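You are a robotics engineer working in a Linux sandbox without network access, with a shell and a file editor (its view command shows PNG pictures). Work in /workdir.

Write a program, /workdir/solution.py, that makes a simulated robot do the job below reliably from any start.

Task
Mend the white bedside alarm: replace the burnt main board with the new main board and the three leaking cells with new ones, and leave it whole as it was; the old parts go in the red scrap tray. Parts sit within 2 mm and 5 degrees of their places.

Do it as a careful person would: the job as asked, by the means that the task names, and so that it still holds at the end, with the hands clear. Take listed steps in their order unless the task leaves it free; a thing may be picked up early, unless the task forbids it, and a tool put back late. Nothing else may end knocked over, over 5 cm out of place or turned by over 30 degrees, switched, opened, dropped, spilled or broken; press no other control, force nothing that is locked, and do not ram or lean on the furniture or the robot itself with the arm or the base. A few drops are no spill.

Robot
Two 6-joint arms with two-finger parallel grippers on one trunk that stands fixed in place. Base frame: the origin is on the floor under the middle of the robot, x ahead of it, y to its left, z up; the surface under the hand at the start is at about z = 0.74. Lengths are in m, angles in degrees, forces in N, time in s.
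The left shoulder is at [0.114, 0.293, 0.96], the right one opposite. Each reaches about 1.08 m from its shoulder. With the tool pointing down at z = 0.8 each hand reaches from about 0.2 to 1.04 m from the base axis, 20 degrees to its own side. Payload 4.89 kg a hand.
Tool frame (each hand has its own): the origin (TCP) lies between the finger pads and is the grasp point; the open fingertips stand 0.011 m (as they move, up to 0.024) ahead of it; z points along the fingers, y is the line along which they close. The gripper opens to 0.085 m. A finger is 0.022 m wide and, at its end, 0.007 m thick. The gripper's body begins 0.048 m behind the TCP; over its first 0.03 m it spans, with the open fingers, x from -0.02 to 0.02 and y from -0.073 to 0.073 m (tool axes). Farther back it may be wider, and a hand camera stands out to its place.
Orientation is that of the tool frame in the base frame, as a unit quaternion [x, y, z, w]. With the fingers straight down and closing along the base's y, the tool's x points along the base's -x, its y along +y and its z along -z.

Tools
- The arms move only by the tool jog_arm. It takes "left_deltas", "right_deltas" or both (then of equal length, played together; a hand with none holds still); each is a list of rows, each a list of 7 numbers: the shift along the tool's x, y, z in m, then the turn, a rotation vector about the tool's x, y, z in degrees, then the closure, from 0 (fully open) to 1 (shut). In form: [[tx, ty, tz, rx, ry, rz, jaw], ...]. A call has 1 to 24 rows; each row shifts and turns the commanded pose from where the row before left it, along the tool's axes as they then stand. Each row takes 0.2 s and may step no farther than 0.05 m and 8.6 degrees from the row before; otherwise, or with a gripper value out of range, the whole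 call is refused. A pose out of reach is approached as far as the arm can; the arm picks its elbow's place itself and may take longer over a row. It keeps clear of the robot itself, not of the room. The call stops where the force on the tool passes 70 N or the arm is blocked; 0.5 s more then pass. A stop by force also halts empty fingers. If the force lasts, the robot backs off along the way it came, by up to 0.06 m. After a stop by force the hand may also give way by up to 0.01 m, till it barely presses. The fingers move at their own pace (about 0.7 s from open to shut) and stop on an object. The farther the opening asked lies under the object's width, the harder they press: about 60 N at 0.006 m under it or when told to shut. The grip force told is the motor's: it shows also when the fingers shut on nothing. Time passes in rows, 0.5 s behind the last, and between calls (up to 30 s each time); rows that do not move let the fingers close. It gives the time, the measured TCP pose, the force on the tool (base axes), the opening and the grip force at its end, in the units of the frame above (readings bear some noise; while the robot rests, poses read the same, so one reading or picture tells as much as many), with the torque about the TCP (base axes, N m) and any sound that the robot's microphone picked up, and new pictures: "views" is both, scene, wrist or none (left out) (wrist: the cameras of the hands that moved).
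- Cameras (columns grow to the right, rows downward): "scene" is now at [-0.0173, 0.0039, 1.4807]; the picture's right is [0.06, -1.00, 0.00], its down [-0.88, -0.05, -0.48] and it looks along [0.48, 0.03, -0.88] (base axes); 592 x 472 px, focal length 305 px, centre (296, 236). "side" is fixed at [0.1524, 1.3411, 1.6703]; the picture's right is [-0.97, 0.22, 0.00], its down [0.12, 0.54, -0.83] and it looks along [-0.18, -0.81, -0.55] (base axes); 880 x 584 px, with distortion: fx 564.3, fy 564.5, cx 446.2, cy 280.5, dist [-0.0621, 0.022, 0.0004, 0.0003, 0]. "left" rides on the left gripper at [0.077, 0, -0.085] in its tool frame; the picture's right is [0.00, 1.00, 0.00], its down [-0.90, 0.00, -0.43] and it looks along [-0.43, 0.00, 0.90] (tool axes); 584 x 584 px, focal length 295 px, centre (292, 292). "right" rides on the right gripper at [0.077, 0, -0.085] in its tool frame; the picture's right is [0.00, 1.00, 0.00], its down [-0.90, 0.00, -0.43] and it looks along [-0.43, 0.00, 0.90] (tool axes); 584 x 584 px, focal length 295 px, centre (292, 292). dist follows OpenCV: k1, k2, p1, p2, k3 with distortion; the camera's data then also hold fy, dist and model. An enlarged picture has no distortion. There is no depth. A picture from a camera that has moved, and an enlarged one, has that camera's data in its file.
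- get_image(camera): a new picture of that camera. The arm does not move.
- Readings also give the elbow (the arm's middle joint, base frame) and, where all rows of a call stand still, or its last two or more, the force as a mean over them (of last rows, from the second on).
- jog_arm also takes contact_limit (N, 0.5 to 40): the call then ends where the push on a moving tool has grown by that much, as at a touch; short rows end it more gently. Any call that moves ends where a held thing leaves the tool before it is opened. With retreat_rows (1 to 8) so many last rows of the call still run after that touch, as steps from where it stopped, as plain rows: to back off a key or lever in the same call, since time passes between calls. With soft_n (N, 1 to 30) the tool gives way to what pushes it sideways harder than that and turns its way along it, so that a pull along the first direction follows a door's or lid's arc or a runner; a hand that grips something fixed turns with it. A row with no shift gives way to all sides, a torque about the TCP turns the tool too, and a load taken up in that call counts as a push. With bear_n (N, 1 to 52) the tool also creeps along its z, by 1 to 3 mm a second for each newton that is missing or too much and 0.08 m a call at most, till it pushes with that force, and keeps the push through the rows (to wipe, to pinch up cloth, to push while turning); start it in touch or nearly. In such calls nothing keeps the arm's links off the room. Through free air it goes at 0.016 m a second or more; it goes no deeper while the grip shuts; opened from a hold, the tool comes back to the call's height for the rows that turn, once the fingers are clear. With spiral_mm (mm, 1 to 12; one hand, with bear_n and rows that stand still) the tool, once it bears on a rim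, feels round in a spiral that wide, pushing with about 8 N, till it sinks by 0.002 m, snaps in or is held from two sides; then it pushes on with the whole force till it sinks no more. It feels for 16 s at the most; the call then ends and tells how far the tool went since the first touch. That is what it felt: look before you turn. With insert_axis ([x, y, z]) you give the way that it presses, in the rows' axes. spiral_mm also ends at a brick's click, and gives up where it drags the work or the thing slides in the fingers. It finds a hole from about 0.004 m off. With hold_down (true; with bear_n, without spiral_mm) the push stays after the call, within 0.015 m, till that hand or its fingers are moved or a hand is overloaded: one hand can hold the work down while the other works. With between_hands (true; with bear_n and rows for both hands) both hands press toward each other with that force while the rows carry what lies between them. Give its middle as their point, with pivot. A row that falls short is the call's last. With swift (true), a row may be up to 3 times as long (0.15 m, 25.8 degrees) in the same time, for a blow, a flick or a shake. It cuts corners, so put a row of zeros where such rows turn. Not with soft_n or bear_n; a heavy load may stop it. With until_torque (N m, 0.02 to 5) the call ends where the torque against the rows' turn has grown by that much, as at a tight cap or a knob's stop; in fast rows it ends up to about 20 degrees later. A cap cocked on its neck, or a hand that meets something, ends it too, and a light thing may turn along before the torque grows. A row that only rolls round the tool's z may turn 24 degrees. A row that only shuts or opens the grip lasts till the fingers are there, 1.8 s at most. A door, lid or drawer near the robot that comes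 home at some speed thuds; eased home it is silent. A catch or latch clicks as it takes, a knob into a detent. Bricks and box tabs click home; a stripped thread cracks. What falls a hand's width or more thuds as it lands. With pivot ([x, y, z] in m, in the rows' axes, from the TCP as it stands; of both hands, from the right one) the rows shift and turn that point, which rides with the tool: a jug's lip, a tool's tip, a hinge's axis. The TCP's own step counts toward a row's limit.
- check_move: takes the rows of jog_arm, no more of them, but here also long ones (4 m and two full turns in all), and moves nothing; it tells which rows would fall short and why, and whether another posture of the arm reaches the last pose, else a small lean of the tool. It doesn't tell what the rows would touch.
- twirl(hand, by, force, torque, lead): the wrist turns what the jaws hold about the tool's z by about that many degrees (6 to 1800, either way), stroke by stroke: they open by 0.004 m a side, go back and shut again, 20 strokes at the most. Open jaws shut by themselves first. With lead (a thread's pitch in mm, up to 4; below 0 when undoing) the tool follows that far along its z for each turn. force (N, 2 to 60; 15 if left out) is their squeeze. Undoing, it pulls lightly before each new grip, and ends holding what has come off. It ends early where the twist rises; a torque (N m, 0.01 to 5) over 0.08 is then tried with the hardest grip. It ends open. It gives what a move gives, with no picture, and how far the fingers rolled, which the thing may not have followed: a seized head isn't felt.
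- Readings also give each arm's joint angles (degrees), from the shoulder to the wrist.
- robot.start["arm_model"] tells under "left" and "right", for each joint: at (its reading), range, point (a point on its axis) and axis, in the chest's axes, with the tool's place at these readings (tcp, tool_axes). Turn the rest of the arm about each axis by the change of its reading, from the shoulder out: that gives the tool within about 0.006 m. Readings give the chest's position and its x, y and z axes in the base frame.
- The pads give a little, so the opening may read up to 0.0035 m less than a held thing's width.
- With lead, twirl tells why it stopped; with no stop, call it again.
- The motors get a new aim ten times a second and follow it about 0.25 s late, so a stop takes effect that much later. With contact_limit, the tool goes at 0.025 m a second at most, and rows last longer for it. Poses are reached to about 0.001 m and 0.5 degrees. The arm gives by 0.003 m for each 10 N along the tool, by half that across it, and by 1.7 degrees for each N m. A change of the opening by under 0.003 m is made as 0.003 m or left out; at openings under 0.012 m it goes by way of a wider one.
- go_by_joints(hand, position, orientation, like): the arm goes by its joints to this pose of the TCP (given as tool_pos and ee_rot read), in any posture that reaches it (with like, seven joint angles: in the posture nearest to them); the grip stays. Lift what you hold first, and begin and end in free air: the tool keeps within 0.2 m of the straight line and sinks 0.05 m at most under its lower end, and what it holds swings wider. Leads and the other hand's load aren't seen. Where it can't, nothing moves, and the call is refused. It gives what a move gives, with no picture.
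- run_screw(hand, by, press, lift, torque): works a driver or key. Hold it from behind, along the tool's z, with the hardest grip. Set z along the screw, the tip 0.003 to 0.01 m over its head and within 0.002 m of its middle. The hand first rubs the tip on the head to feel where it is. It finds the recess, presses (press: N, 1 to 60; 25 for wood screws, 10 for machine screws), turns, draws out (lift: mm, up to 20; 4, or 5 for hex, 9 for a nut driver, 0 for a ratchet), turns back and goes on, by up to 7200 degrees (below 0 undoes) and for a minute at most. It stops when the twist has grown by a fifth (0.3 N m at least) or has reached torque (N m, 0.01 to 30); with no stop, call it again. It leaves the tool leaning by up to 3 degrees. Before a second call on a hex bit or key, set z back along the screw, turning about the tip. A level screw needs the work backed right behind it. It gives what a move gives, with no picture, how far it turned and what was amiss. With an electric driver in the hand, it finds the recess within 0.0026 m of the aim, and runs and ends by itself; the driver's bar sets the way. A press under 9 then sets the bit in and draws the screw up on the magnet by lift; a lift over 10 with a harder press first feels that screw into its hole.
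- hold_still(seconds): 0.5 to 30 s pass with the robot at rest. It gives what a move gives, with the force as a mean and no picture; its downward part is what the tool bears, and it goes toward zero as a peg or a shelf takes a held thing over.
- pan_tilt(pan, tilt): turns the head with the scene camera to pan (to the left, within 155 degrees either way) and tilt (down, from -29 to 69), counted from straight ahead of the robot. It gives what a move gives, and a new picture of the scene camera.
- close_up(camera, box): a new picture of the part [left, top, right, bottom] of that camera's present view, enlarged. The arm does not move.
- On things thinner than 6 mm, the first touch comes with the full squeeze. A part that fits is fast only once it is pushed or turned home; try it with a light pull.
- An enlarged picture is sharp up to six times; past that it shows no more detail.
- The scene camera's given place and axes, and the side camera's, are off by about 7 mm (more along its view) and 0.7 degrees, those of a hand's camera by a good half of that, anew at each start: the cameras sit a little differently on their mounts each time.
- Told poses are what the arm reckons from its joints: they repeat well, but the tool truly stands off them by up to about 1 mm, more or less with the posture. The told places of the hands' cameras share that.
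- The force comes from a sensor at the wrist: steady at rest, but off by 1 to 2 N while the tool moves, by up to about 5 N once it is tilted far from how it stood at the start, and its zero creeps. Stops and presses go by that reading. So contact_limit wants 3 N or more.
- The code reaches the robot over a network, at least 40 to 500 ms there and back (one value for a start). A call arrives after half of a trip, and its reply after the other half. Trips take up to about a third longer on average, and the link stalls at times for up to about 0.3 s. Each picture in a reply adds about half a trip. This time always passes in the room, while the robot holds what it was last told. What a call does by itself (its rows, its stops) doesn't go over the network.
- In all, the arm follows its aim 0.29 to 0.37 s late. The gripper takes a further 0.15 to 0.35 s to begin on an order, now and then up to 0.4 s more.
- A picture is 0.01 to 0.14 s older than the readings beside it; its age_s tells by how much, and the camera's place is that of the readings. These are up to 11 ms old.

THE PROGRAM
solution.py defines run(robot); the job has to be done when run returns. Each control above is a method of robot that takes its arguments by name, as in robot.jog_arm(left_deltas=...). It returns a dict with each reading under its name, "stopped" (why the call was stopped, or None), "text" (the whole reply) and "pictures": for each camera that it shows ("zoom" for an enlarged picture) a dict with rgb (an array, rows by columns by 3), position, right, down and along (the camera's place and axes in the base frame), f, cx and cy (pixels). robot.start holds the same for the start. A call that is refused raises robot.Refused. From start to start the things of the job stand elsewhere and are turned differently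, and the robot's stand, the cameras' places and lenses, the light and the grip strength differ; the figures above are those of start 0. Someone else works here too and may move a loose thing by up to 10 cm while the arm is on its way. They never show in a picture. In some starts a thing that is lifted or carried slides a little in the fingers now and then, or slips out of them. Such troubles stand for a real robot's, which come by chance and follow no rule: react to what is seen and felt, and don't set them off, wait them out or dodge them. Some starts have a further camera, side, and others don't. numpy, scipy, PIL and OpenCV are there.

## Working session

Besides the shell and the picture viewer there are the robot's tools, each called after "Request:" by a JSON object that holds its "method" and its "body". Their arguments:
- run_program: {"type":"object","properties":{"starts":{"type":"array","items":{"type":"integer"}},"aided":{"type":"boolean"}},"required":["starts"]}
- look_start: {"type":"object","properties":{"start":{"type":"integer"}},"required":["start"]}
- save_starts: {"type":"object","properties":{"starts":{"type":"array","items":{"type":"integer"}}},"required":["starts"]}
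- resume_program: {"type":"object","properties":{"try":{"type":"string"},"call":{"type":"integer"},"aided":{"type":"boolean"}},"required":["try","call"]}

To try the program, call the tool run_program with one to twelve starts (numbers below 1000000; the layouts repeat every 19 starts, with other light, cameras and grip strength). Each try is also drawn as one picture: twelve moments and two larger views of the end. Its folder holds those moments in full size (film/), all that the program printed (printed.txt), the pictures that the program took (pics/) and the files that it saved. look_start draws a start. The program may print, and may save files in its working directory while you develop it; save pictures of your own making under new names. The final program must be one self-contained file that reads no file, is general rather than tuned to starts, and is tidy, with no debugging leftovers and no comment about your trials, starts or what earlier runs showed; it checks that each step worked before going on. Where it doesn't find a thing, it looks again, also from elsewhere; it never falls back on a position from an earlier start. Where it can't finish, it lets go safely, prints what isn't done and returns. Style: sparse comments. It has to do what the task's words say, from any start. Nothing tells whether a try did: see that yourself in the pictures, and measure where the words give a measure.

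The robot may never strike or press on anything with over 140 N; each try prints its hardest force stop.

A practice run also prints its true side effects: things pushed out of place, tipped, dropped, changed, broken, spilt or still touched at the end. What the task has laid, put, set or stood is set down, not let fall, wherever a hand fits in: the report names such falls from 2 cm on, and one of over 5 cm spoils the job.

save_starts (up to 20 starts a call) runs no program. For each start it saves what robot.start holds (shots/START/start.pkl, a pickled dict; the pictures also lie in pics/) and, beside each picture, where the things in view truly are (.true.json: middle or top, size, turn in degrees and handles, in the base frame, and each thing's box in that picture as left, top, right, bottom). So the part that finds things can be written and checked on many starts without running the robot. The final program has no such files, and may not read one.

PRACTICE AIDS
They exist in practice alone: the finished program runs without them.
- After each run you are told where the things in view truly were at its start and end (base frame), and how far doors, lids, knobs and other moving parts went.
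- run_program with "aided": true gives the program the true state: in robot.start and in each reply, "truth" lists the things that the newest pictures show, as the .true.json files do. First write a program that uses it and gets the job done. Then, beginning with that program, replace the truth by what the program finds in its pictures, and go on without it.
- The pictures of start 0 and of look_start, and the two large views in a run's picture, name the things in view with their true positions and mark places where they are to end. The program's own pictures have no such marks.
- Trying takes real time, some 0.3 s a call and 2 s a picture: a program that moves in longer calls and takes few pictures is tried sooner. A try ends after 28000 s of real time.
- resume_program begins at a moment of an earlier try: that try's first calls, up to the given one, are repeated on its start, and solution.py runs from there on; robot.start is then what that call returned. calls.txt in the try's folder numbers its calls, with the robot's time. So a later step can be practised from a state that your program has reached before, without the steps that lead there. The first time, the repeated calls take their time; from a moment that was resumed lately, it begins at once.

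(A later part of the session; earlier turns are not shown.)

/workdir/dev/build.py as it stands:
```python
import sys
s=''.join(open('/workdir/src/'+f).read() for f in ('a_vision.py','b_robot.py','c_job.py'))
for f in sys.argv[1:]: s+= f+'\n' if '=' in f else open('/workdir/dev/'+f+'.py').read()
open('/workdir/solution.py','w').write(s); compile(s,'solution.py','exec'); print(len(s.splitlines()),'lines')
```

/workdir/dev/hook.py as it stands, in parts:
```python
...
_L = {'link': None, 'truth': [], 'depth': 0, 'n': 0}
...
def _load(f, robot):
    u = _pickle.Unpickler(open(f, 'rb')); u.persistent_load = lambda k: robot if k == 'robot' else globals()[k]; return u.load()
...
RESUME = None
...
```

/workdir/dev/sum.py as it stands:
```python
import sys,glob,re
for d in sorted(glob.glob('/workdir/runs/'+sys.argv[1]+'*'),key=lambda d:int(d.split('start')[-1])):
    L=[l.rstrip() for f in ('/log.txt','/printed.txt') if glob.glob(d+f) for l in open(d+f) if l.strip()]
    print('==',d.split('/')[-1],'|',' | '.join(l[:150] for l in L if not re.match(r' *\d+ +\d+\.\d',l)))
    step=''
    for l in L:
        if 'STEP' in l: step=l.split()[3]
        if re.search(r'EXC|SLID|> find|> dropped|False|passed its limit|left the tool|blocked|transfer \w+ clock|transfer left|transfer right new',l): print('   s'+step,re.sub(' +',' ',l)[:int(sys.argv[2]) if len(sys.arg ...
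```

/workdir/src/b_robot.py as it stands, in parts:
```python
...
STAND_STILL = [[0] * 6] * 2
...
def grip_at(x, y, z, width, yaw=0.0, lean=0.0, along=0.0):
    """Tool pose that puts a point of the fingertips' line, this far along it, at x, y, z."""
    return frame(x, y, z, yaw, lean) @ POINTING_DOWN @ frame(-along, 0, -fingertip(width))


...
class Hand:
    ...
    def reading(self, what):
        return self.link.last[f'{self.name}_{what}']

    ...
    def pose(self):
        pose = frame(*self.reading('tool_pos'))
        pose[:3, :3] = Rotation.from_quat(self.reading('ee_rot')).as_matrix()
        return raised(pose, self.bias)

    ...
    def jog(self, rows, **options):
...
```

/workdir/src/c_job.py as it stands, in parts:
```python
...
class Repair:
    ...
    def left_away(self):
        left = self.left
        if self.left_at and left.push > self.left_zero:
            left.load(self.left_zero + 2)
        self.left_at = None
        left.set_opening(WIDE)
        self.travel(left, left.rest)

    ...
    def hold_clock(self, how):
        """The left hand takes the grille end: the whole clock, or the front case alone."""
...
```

```bash
cd /workdir; python3 dev/sum.py 032 150; grep -B9 -A2 "passed its limit" runs/032_start35/log.txt | cut -c1-190;  grep -E "fit (CLOSED|OPEN|CASE)|STEP" runs/032_start18/log.txt | cut -c1-130 | head -20
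```

```text
== 032_start18 | mended | calls 396 t 707.8
   s6  179 373.0 > transfer right clock
   s7  231 465.3 = spot right clock False
   s7  231 465.3 > find right clock 0
   s13  379 678.5 > transfer right clock
== 032_start19 | mended | calls 343 t 704.2
   s1  40 90.2 > transfer right clock
   s13  326 669.0 > transfer right clock
== 032_start21 | mended | calls 389 t 714.5
   s1  40 81.9 > transfer right clock
   s8  236 475.3 = has_slid SLID
   s11  318 600.0 = held_squarely False [-4.2 0.1 -2.1 y0.1]
   s11  318 600.0 > transfer right new cell 3
   s13  369 678.9 > transfer right clock
== 032_start23 | mended | calls 377 t 798.9
   s1  40 93.0 > transfer right clock
   s8  255 571.7 = has_slid SLID
== 032_start27 | mended | calls 362 t 751.4
   s1  40 91.8 > transfer right clock
   s10  284 614.7 = press_home False off [ 0.4 -0.2 8.6]
   s13  344 714.1 > transfer right clock
== 032_start35 | mended | calls 382 t 840.3
   s1  40 98.3 > transfer right clock
   s5  150 373.0 ! stopped in row 1 (left hand): the force on the tool passed its limit at 70 N (the readings are from after the stop)
   s5  151 374.3 ! stopped in row 3 (left hand): the force on the tool passed its limit at 83 N (the readings are from after the stop)
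   s9  267 618.6 = held_squarely False [9.6 1.0 -0.5 y-1.3]
   s9  267 618.6 > transfer right new cell 1
   s13  365 801.6 > transfer right clock
 136  337.9  > pull_out back shell pinch
 136  337.9   > hold_clock pinch
 142  355.0     search OPEN_BAY r 0.015 (0.4262 0.1994 0.7505 y-80.0 p0.0) 0.91
 142  355.0     fit OPEN_BAY (0.4262 0.1997 0.7505 y-80.2 p-0.0) 0.95/0.69 ~ clock front case [0.429, 0.198, 0.759] -81.0 0
 142  355.0    = spot left clock True
 144  362.8    = lower gap 0.0 side [-0.1 -0.5] left (0.4111 0.2862 0.7717 y99.8 p23.9) F[-0.7, -0.7, 1.0] w0.0853
 147  367.9    = settle off [ 0.1 -0.7 -0.3] 0.26
 148  369.8    = squeeze True left (0.4111 0.2861 0.7709 y99.6 p23.9) F[-3.1, 1.6, 5.6] w0.0698
 149  371.6   = shift -5.5 z0.7706 F[3.9, -1.0, 8.0]
 150  373.0    !  stopped in row 1 (left hand): the force on the tool passed its limit at 70 N (the readings are from after the stop)
 150  373.0   = shift -4.9 z0.7705 F[1.5, 0.0, 0.6]
 151  374.3    !  stopped in row 3 (left hand): the force on the tool passed its limit at 83 N (the readings are from after the stop)
 151  374.3   = shift -6.6 z0.7710 F[-1.4, 0.3, 0.3]
 152  376.0   = shift -6.7 z0.7702 F[2.6, -2.2, 18.0]
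   0    0.0  STEP 0 find the parts
  39   78.1    fit CLOSED_CLOCK (0.4693 0.2194 0.7506 y-105.3 p-0.0) 0.95/0.95 ~ clock front case [0.471, 0.218, 0.759] -106.0 0
  40   81.6  STEP 1 take off the lid
  42   89.3     fit CLOSED_CLOCK (0.4689 0.2191 0.7506 y-105.4 p-0.0) 0.92/0.65 ~ clock front case [0.471, 0.218, 0.759] -106.0 0
  50  104.7    fit CLOSED_CLOCK (0.4693 0.2191 0.7506 y-105.6 p-0.0) 0.99/0.62 ~ clock front case [0.471, 0.218, 0.759] -106.0 0
  65  139.3  STEP 2 scrap old cell 1
  68  145.5     fit OPEN_BAY (0.4695 0.2191 0.7506 y-105.3 p-0.0) 0.97/0.61 ~ clock front case [0.471, 0.218, 0.759] -105.0 0
  76  160.8    fit OPEN_BAY (0.4700 0.2195 0.7506 y-105.5 p-0.0) 0.97/0.59 ~ clock front case [0.472, 0.219, 0.759] -105.0 0
  91  193.4  STEP 3 scrap old cell 2
  94  200.4     fit OPEN_BAY (0.4707 0.2195 0.7506 y-105.2 p-0.0) 0.98/0.66 ~ clock front case [0.472, 0.219, 0.759] -105.0 0
 102  215.1    fit OPEN_BAY (0.4709 0.2197 0.7506 y-105.6 p-0.0) 0.98/0.98 ~ clock front case [0.473, 0.219, 0.759] -105.0 0
 120  251.5  STEP 4 scrap old cell 3
 123  258.6     fit OPEN_BAY (0.4710 0.2203 0.7506 y-105.3 p-0.0) 0.99/0.64 ~ clock front case [0.473, 0.219, 0.759] -105.0 0
 132  274.1    fit OPEN_BAY (0.4712 0.2205 0.7506 y-105.1 p-0.0) 0.99/0.99 ~ clock front case [0.473, 0.22, 0.759] -105.0 0
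 147  306.4  STEP 5 take off the back shell
 150  312.6     fit OPEN_BAY (0.4708 0.2204 0.7506 y-105.0 p-0.0) 0.96/0.96 ~ clock front case [0.472, 0.22, 0.759] -105.0 0
 163  335.6    fit OPEN_BAY (0.4719 0.2235 0.7506 y-105.6 p-0.0) 1.00/0.29 ~ clock front case [0.474, 0.222, 0.759] -106.0 0
 179  373.0  STEP 6 scrap the burnt board
 182  376.4        fit CASE (0.4698 0.2201 0.7506 y-105.7 p-0.0) 0.79/0.53 ~ clock front case [0.472, 0.22, 0.759] -106.0 0
 184  378.9       fit CASE (0.4699 0.2203 0.7506 y-105.7 p-0.0) 0.77/0.77 ~ clock front case [0.472, 0.22, 0.759] -106.0 0
```

```bash
cd /workdir && grep -E "fit (CLOSED|OPEN|CASE)" runs/032_start18/log.txt | cut -c1-130 | sed -n '13,22p'; grep -h -B2 -A0 SLID runs/032_start2[13]/log.txt | cut -c1-170; grep -h "held sunk" runs/03[12]*/log.txt | awk '{printf "%s/%s(%s) ", $5,$6,$15}' | fold -w 200; echo; awk '$1>=272 && $1<=292' runs/032_start27/log.txt | grep -v "search\|spot" | cut -c1-170
```

```text
 184  378.9       fit CASE (0.4699 0.2203 0.7506 y-105.7 p-0.0) 0.77/0.77 ~ clock front case [0.472, 0.22, 0.759] -106.0 0
 195  400.8     fit CASE (0.4714 0.2244 0.7506 y-89.4 p-0.0) 1.00/0.80 ~ clock front case [0.473, 0.224, 0.759] -89.0 0
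 203  415.5    fit CASE (0.4707 0.2242 0.7506 y-89.6 p-0.0) 0.84/0.84 ~ clock front case [0.473, 0.224, 0.759] -90.0 0
 231  465.3    fit CASE (0.4644 0.2378 0.7506 y-86.1 p-0.0) 0.12/0.02 ~ new main board [0.47, 0.247, 0.792] -89.0 1
 239  475.0    fit CASE (0.4606 0.3094 0.7506 y-89.5 p-0.0) 0.95/0.51 ~ clock front case [0.463, 0.31, 0.759] -89.0 0
 265  512.3    fit CASE (0.4620 0.3100 0.7506 y-89.6 p-0.0) 0.97/0.78 ~ clock front case [0.463, 0.31, 0.759] -89.0 0
 293  556.3    fit OPEN_BAY (0.4625 0.3102 0.7506 y-89.6 p-0.0) 0.95/0.86 ~ clock front case [0.464, 0.31, 0.759] -89.0 0
 317  589.8    fit OPEN_BAY (0.4630 0.3105 0.7506 y-89.2 p-0.0) 0.98/0.78 ~ clock front case [0.465, 0.31, 0.759] -89.0 0
 339  623.1    fit OPEN_BAY (0.4636 0.3098 0.7506 y-89.3 p-0.0) 0.97/0.72 ~ clock front case [0.466, 0.31, 0.759] -89.0 0
 364  660.1    fit OPEN_BAY (0.4640 0.3085 0.7506 y-89.3 p-0.0) 1.00/0.71 ~ clock front case [0.466, 0.309, 0.759] -89.0 0
 234  472.6   = spot right clock True
 236  475.3    held sunk 3.4 0.78 at (0.3836 0.1492 0.7859 y-87.7 p0.1) ~ clock back shell [0.384, 0.149, 0.796] -88.0 0
 236  475.3   = has_slid SLID
--
 253  568.5   = spot right clock True
 255  571.7    held sunk 3.1 0.56 at (0.3413 0.0760 0.7867 y-100.3 p0.0) ~ clock back shell [0.341, 0.076, 0.801] -101.0 0
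 255  571.7   = has_slid SLID
-0.1/0.95(main) -0.5/0.99(back) -1.0/1.00(cell) 0.3/1.00(cell) 0.2/1.00(cell) -0.2/0.93(bay) -0.0/0.97(main) -0.7/0.90(back) -0.4/0.94(cell) -1.1/0.81(cell) -0.9/0.81(cell) 0.6/0.83(bay) -2.1/0.58(mai
n) -0.2/0.71(main) 0.2/0.87(main) -1.4/0.51(back) 0.2/0.62(cell) -0.7/1.00(cell) 0.8/0.94(cell) -0.6/0.93(bay) 0.3/0.93(main) 0.4/0.76(back) -1.1/0.94(cell) -0.1/0.94(cell) 0.3/0.94(cell) 0.0/1.00(bay
) 0.8/0.83(main) -0.5/0.87(back) -0.6/0.94(cell) -0.3/1.00(cell) 0.7/0.94(cell) 1.7/0.65(bay) 1.6/0.54(main) -2.0/0.59(back) 0.3/0.62(cell) 1.1/0.65(cell) 0.1/0.62(cell) -0.6/0.56(bay) 0.5/0.78(main) 
3.4/0.78(back) -0.1/0.63(back) -0.3/1.00(cell) -0.1/1.00(cell) -0.5/1.00(cell) -0.4/0.76(bay) -0.3/0.55(main) 3.1/0.56(back) 2.1/0.58(back) 0.0/1.00(cell) -0.8/0.94(cell) 1.5/0.94(cell) -0.1/0.66(bay)
 0.0/1.00(main) -0.7/0.65(back) -0.8/0.94(cell) 0.2/1.00(cell) 0.6/1.00(cell) -0.2/0.94(cell) 0.1/0.62(bay) 0.1/0.92(main) -0.6/0.86(back) -0.1/1.00(cell) -0.0/0.89(cell) -0.0/0.94(cell) -0.3/0.89(bay
) 
 274  596.3     fit NEW_CELL (0.5279 -0.0173 0.7578 y172.7 p-1.1) 1.00/1.00 ~ new cell [0.529, -0.018, 0.756] -97.0 0
 274  596.3    = measure_loose (0.5280 -0.0173 0.7578 y172.9 p-0.0)
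 276  602.7    = lower gap 0.0 side [0.3 0.5] right (0.5283 -0.0168 0.7785 y172.8 p0.1) F[-0.6, 0.2, 0.2] w0.0167
 276  602.7    = settle off [0.3 0.5 0.2] 0.19
 277  604.2    = squeeze True right (0.5283 -0.0168 0.7786 y172.8 p0.1) F[-0.4, 0.2, 0.2] w0.0099
 278  606.2   = held_squarely True [-0.3 -0.0 -0.3 y0.1]
 280  608.6    fit OPEN_BAY (0.4191 0.1227 0.7509 y-81.5 p-0.0) 0.92/0.69 ~ clock front case [0.421, 0.122, 0.759] -82.0 0
 281  608.6    held sunk 0.2 1.00 at (0.4196 0.1076 0.8002 y-171.8 p-0.3) ~ new cell [0.421, 0.107, 0.799] -82.0 6
 281  608.6   = has_slid no
 283  613.1    = settle off [ 0.6 -0.2  0.4] 0.30
 284  614.7     !  stopped in row 3 (right hand): TOUCH
 284  614.7    = lower gap 8.6 side [-0.2  0. ] right (0.4213 0.1086 0.8133 y-171.9 p0.3) F[-1.0, 0.2, -1.4] w0.0099
 284  614.7   = press_home False off [ 0.4 -0.2  8.6]
 284  614.7   = held_squarely True [-0.3 -0.0 -0.3 y0.1]
 286  616.2    fit OPEN_BAY (0.4208 0.1192 0.7509 y-81.2 p-0.0) 0.97/0.40 ~ clock front case [0.423, 0.119, 0.759] -81.0 0
 288  618.7    held sunk 0.6 1.00 at (0.4221 0.1055 0.8008 y-171.2 p0.3) ~ new cell [0.424, 0.106, 0.799] -81.0 5
 288  618.7   = has_slid no
 290  622.3    = settle off [-0.2  0.2 -0.2] 0.25
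 291  623.9     !  stopped in row 4 (right hand): TOUCH
 291  623.9    = lower gap 5.7 side [0.  0.1] right (0.4225 0.1056 0.8104 y-171.4 p-0.1) F[-0.5, 0.0, -0.7] w0.0099
 292  625.4    = shift -3.0 z0.8103 F[-1.5, -0.7, 4.3]
```

```bash
cd /workdir && grep "STEP 5" runs/032_start35/log.txt && cat > dev/x9.py <<'E'
def run(robot):
    repair, k0, _L['n'] = _load(RESUME, robot); _L['link'] = repair.link; repair.link.last = robot.start
    global PINCH
    r = repair; left = r.left
    for z, lean in CASES:
        PINCH = grip_at(-0.0715, 0, z, 0.07, yaw=180, lean=lean, along=-0.011)
        r.hold_clock('pinch'); out = ['%.4f F%.1f' % (left.pose[2, 3], left.push)]
        for _ in range(5):
            st = left.jog([[*left.pose[2, :3] * -0.002, 0, 0, 0]] + STAND_STILL)
            out.append('%.4f F%.1f w%.4f %s' % (left.pose[2, 3], left.push, left.width, st[-60:-36] if st else ''))
        print(z, lean, [round(a) for a in left.reading('joint angles')], ' | '.join(out))
        r.left_away()
E
python3 dev/build.py hook x9 "RESUME='/workdir/runs/032_start35/ck05.pkl'" "CASES=((0.0099,24),(0.0099,24),(0.0089,24),(0.0115,24),(0.0115,24),(0.0105,20))"
```

```text
 136  337.9  STEP 5 take off the back shell
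1613 lines
```

Request:
{"method": "resume_program", "body": {"try": "032_start35", "call": 136, "aided": true}}

```text
start 35: the program ran to its end; ended at 564 s after 102 calls; force stops 5, the hardest at 113 N; side effects: none; picture: runs/033_start35/film.png
truly, at the start (base frame, m): clock front case middle [0.429, 0.196, 0.759], turned -60.0 degrees; new main board middle [0.39, 0.033, 0.764], turned -90.0 degrees; clock back shell middle [0.427, 0.195, 0.775], turned -60.0 degrees; new cell middle [0.3, -0.118, 0.754], turned 81.0 degrees; new cell middle [0.334, -0.053, 0.756], turned -164.0 degrees; new cell middle [0.41, -0.147, 0.756], turned -140.0 degrees; battery bay lid middle [0.434, 0.183, 0.785], turned -60.0 degrees; red scrap tray top [0.54, -0.032, 0.755], turned -90.0 degrees; scrap tray middle [0.54, -0.032, 0.764], turned -90.0 degrees; project board middle [0.465, 0.173, 0.75], turned -90.0 degrees; leaflet middle [0.848, 0.131, 0.873], turned -76.0 degrees; teal t-shirt middle [0.644, 0.687, 0.776], its own corners (two of the hem, then the upper outer ends) [[0.589, 0.642, 0.741], [0.626, 0.758, 0.741], [0.567, 0.687, 0.744], [0.668, 0.607, 0.741]], the middle of its top edge [0.603, 0.607, 0.762], 14% lying open
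truly, at the end (base frame, m): clock front case middle [0.432, 0.201, 0.759], turned -88.0 degrees; new main board middle [0.39, 0.033, 0.764], turned -90.0 degrees; clock back shell middle [0.43, 0.201, 0.775], turned -88.0 degrees; new cell middle [0.298, -0.118, 0.753], turned 79.0 degrees; new cell middle [0.334, -0.053, 0.756], turned -164.0 degrees; new cell middle [0.41, -0.147, 0.756], turned -140.0 degrees; battery bay lid middle [0.533, 0.331, 0.758], turned -82.0 degrees; leaking cell middle [0.54, -0.032, 0.76], turned 90.0 degrees; leaking cell middle [0.541, -0.002, 0.76], turned 90.0 degrees; leaking cell middle [0.542, 0.027, 0.76], turned 89.0 degrees; red scrap tray top [0.54, -0.032, 0.755], turned -90.0 degrees; scrap tray middle [0.54, -0.032, 0.764], turned -90.0 degrees; project board middle [0.465, 0.173, 0.75], turned -90.0 degrees; banana plug middle [0.466, -0.452, 0.746], turned 0.0 degrees; banana plug middle [0.424, -0.452, 0.746], turned 0.0 degrees; banana plug middle [0.504, -0.452, 0.746], turned 0.0 degrees
0.0099 24 [-17, 13, 0, 150, 160, 66, -98] 0.7709 F0.8 | 0.7708 F7.3 w0.0698  | 0.7705 F9.2 w0.0698  | 0.7702 F7.3 w0.0698  | 0.7701 F46.6 w0.0698  | 0.7701 F21.8 w0.0698 
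0.0099 24 [-18, 13, 0, 150, 160, 66, -99] 0.7717 F0.3 | 0.7717 F2.6 w0.0698  | 0.7715 F11.2 w0.0698  | 0.7711 F17.6 w0.0698  | 0.7705 F24.6 w0.0698  | 0.7703 F29.2 w0.0698 
0.0089 24 [-18, 13, 0, 150, 159, 67, -99] 0.7705 F1.1 | 0.7704 F8.7 w0.0698  | 0.7701 F6.7 w0.0698  after the stop); the co | 0.7702 F48.7 w0.0698  | 0.7706 F0.1 w0.0698  after the stop); the co | 0.7705 F3.6 w0.0698 
0.0115 24 [-19, 12, 0, 151, 159, 66, -100] 0.7723 F0.2 | 0.7722 F2.2 w0.0698  | 0.7719 F13.8 w0.0698  | 0.7717 F18.6 w0.0698  | 0.7725 F3.7 w0.0590  after the stop); the co | 0.7728 F12.3 w0.0587 
0.0115 24 [-17, 13, 0, 148, 156, 67, -103] 0.7726 F0.5 | 0.7726 F2.2 w0.0698  | 0.7721 F19.8 w0.0698  | 0.7724 F21.8 w0.0598  | 0.7723 F27.1 w0.0601  | 0.7722 F33.3 w0.0601 
0.0105 20 [-15, 14, 0, 145, 154, 70, -103] 0.7730 F0.7 | 0.7730 F10.6 w0.0698  | 0.7728 F20.1 w0.0698  | 0.7725 F16.8 w0.0698  | 0.7719 F21.9 w0.0698  | 0.7716 F28.6 w0.0698
```

```bash
cd /workdir; wc -l src/*.py; cat src/b_robot.py
```

```text
  448 src/a_vision.py
  249 src/b_robot.py
  808 src/c_job.py
 1505 total


# The robot

class Trouble(Exception):
    """A step did not work out."""


class Slipped(Trouble):
    """The held part has left the fingers."""

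    def __init__(self, hand, part):
        super().__init__(f'the {part.name} slipped')
        self.hand, self.part = hand, part


WIDE = 0.0855
GIVE = 0.00023
RESOLUTION = 0.001
POINTING_DOWN = frame(roll=180)
STAND_STILL = [[0] * 6] * 2


def fingertip(width):
    """How far the fingertips stand ahead of the TCP at this opening."""
    swing = np.sin(np.radians(-5.4)) + width / 0.1143
    return 0.011 + 0.05715 * (np.sqrt(1 - swing ** 2) - np.cos(np.radians(40.6)))


def grip_at(x, y, z, width, yaw=0.0, lean=0.0, along=0.0):
    """Tool pose that puts a point of the fingertips' line, this far along it, at x, y, z."""
    return frame(x, y, z, yaw, lean) @ POINTING_DOWN @ frame(-along, 0, -fingertip(width))


class Link:
    """The robot with its latest readings and the sounds heard."""

    def __init__(self, robot):
        self.robot, self.last, self.heard = robot, robot.start, ''

    def call(self, tool, **arguments):
        try:
            reply = getattr(self.robot, tool)(**arguments)
        except self.robot.Refused as refusal:
            raise Trouble(f'{tool} was refused: {refusal}')
        if 'left_tool_pos' in reply:
            self.last = reply
        self.heard += ' '.join(line for line in reply['text'].splitlines() if 'heard' in line)
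        return reply

    def close_up(self, camera, box):
        return self.call('close_up', camera=camera, box=box)['pictures']['zoom']


class Arm:
    """Joint angles for a tool pose, from the robot's arm model."""

    ELBOW, ROLL = (25, 156.5), 170

    def __init__(self, start, name):
        model, joints = start['arm_model'][name], [0, 1, 3, 4, 5, 6]
        chest = np.eye(4)
        chest[:3, :3], chest[:3, 3] = np.transpose(start['chest axes']), start['chest position']
        self.home = np.radians(model['at'])[joints]
        self.points = apply(chest, model['point'])[joints]
        self.axes = (model['axis'] @ chest[:3, :3].T)[joints]
        self.tool = np.eye(4)
        self.tool[:3, :3], self.tool[:3, 3] = np.transpose(model['tool_axes']), model['tcp']
        self.tool = chest @ self.tool
        self.sense = np.sign(self.axes[5] @ self.tool[:3, 2])

    def solve(self, goal):
        """The joint angles that come nearest to a pose, and whether they get there."""
        angles = self.home.copy()
        angles[5] -= self.sense * np.radians(wrap(heading(goal) - heading(self.tool)))
        for _ in range(40):
            chain, points, axes = np.eye(4), [], []
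            for point, axis, turn in zip(self.points, self.axes, angles - self.home):
                points.append(apply(chain, point))
                axes.append(chain[:3, :3] @ axis)
                chain = chain @ nudge([*point, *axis * turn]) @ nudge([*-point, 0, 0, 0])
            tool = chain @ self.tool
            twist = cv2.Rodrigues(goal[:3, :3] @ tool[:3, :3].T)[0].ravel()
            error = np.concatenate([goal[:3, 3] - tool[:3, 3], 0.3 * twist])
            if norm(error) < 0.001:
                break
            slopes = np.hstack([np.cross(axes, tool[:3, 3] - points), 0.3 * np.array(axes)]).T
            step = np.linalg.solve(slopes.T @ slopes + 1e-4 * np.eye(6), slopes.T @ error)
            angles += step * min(1, 0.35 / np.abs(step).max())
        return wrap(np.degrees(angles)), norm(error) < 0.001

    def reaches(self, goal, margin=0):
        """Whether the elbow is neither stretched nor folded up at this pose."""
        angles, there = self.solve(goal)
        return there and self.ELBOW[0] + margin < angles[2] < self.ELBOW[1] - margin

    def roll(self, goal):
        """How far the wrist is turned from its middle, counted like the heading."""
        return -self.sense * self.solve(goal)[0][5]

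    def within_roll(self, goal):
        roll = self.roll(goal)
        return goal @ frame(yaw=roll - np.clip(roll, -self.ROLL, self.ROLL))

    def within_reach(self, goal):
        """The pose, shifted toward the middle of the arm's range as far as is needed."""
        out = goal[:2, 3] - self.points[0, :2]
        step = frame(*out / norm(out) * (0.01 if norm(out) < 0.65 else -0.01))
        for _ in range(30):
            if self.reaches(goal, -2):
                break
            goal = step @ goal
        return goal


class Hand:
    def __init__(self, link, name, rest):
        self.link, self.name, self.rest = link, name, rest
        self.arm = Arm(link.robot.start, name)
        self.opening = WIDE
        self.bias = 0.0
        self.part = self.held = None
        self.lens = View(link.robot.start['pictures'][name])
        self.camera, self.mount = inv(self.pose) @ self.lens.pose, np.eye(4)

    def reading(self, what):
        return self.link.last[f'{self.name}_{what}']

    @property
    def pose(self):
        pose = frame(*self.reading('tool_pos'))
        pose[:3, :3] = Rotation.from_quat(self.reading('ee_rot')).as_matrix()
        return raised(pose, self.bias)

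    @property
    def width(self):
        return self.reading('gripper_width')

    @property
    def push(self):
        return self.reading('force')[2]

    def blinds(self):
        """Boxes around the gripper and what it holds."""
        inner, tip = self.width / 2, fingertip(self.width)
        boxes = [[(-0.039, -0.039, -0.2), (0.039, 0.039, -0.0655)],
                 [(-0.012, -0.039, -0.1), (0.012, 0.039, -0.05)]]
        for side in (-1, 1):
            boxes += [[(-0.012, side * inner, tip - 0.04), (0.012, side * (inner + 0.009), tip)],
                      [(-0.015, side * (inner + 0.005), -0.03), (0.015, side * (inner + 0.022), tip - 0.015)],
                      [(-0.021, side * (inner + 0.002), -0.1), (0.021, side * 0.077, tip - 0.04)]]
        blinds = [(self.pose, np.array(box)) for box in boxes]
        return blinds + ([(self.pose @ self.held, 1.03 * self.part.shape.box)] if self.part else [])

    def photo(self, points=None):
        """A picture of the hand's camera, enlarged to these points if there are any."""
        if points is None:
            picture = self.link.call('get_image', camera=self.name)['pictures'][self.name]
        else:
            self.lens.pose = self.pose @ self.camera @ self.mount
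            picture = self.link.close_up(self.name, self.lens.window(points))
        view = View(picture, self.blinds())
        view.pose = raised(view.pose, self.bias) @ self.mount
        return view

    def jog(self, rows, **options):
        jaw = float(np.clip(1 - self.opening / WIDE, 0, 1))
        rows = [[*map(float, row), jaw] for row in rows]
        stopped = self.link.call('jog_arm', **{self.name + '_deltas': rows}, **options)['stopped']
        if stopped and 'left the tool' in stopped:
            self.link.call('hold_still', seconds=0.6)
            stopped = None
        if self.part and self.width < self.part.width - 0.005:
            self.part.pose = self.pose @ self.held
            part, self.part = self.part, None
            raise Slipped(self, part)
        return stopped

    def rows(self, start, goal, step):
        """Rows along the straight line, turning the way that the wrist has room for."""
        spin = wrap(heading(goal) - heading(start))
        spin += 360 * round((self.arm.roll(goal) - self.arm.roll(start) - spin) / 360)
        rest = Rotation.from_matrix((inv(start) @ frame(yaw=-spin) @ goal)[:3, :3]).as_rotvec()
        shift = goal[:3, 3] - start[:3, 3]
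        count = int(max(norm(shift) / step, (abs(spin) + np.degrees(norm(rest))) / 8)) + 1
        rows, before = [], start
        for t in np.arange(1, count + 1) / count:
            pose = frame(yaw=t * spin) @ start @ nudge([0, 0, 0, *t * rest])
            pose[:3, 3] = start[:3, 3] + t * shift
            row, before = inv(before) @ pose, pose
            rows.append([*row[:3, 3], *Rotation.from_matrix(row[:3, :3]).as_rotvec(degrees=True)])
        return rows

    def play(self, goal, step, **options):
        rows = self.rows(self.pose, goal, step) + STAND_STILL
        for first in range(0, len(rows), 24):
            stopped = self.jog(rows[first:first + 24], **options)
            if stopped:
                return stopped
        return None

    def move(self, goal, step=0.04):
        """Moves through free air until the hand is there."""
        for _ in range(4):
            distance, angle = apart(self.pose, goal)
            if distance < 0.003 and angle < 1.2:
                return
            stopped = self.play(goal, step)
            if stopped:
                raise Trouble(f'the {self.name} hand was stopped: {stopped}')
        raise Trouble(f'the {self.name} hand fell short')

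    def settle(self, goal):
        """Takes out the last small error, in whole steps of the arm's resolution."""
        for _ in range(3):
            error = (goal - self.pose)[:3, 3] / RESOLUTION
            shift = RESOLUTION * np.round(error) * (np.abs(error) > 0.6)
            turn = Rotation.from_matrix((inv(self.pose) @ goal)[:3, :3]).as_rotvec(degrees=True)
            turn *= np.abs(turn) > 0.45
            if not shift.any() and not turn.any():
                return
            self.jog([[*shift @ self.pose[:3, :3], *turn]] + STAND_STILL)

    def lower(self, goal, force=4.0):
        """Goes gently to a pose; gives the height that is left if it touches before."""
        touched = self.play(goal, 0.004, contact_limit=force)
        gap = self.pose[2, 3] - goal[2, 3]
        return max(0.0, gap) if touched or gap > 0.003 else 0.0

    def shift(self, up):
        """Shifts the aim up or down, whatever the load, and waits for a steady force."""
        self.jog([[*self.pose[2, :3] * up, 0, 0, 0]] + STAND_STILL)

    def load(self, force):
        """Brings the upward force on the tool to this reading."""
        for _ in range(6):
            if abs(self.push - force) < 4:
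                return
            self.shift(np.clip(GIVE * (self.push - force), -0.015, 0.015))

    def set_opening(self, width):
        if width != self.opening:
            self.opening = width
            self.jog([[0] * 6])

    def squeeze(self, width):
        """Shuts the fingers hard on something this wide; tells whether it is there."""
        self.set_opening(max(0.0, width - 0.011))
        return width - 0.0037 < self.width < width + 0.002
```

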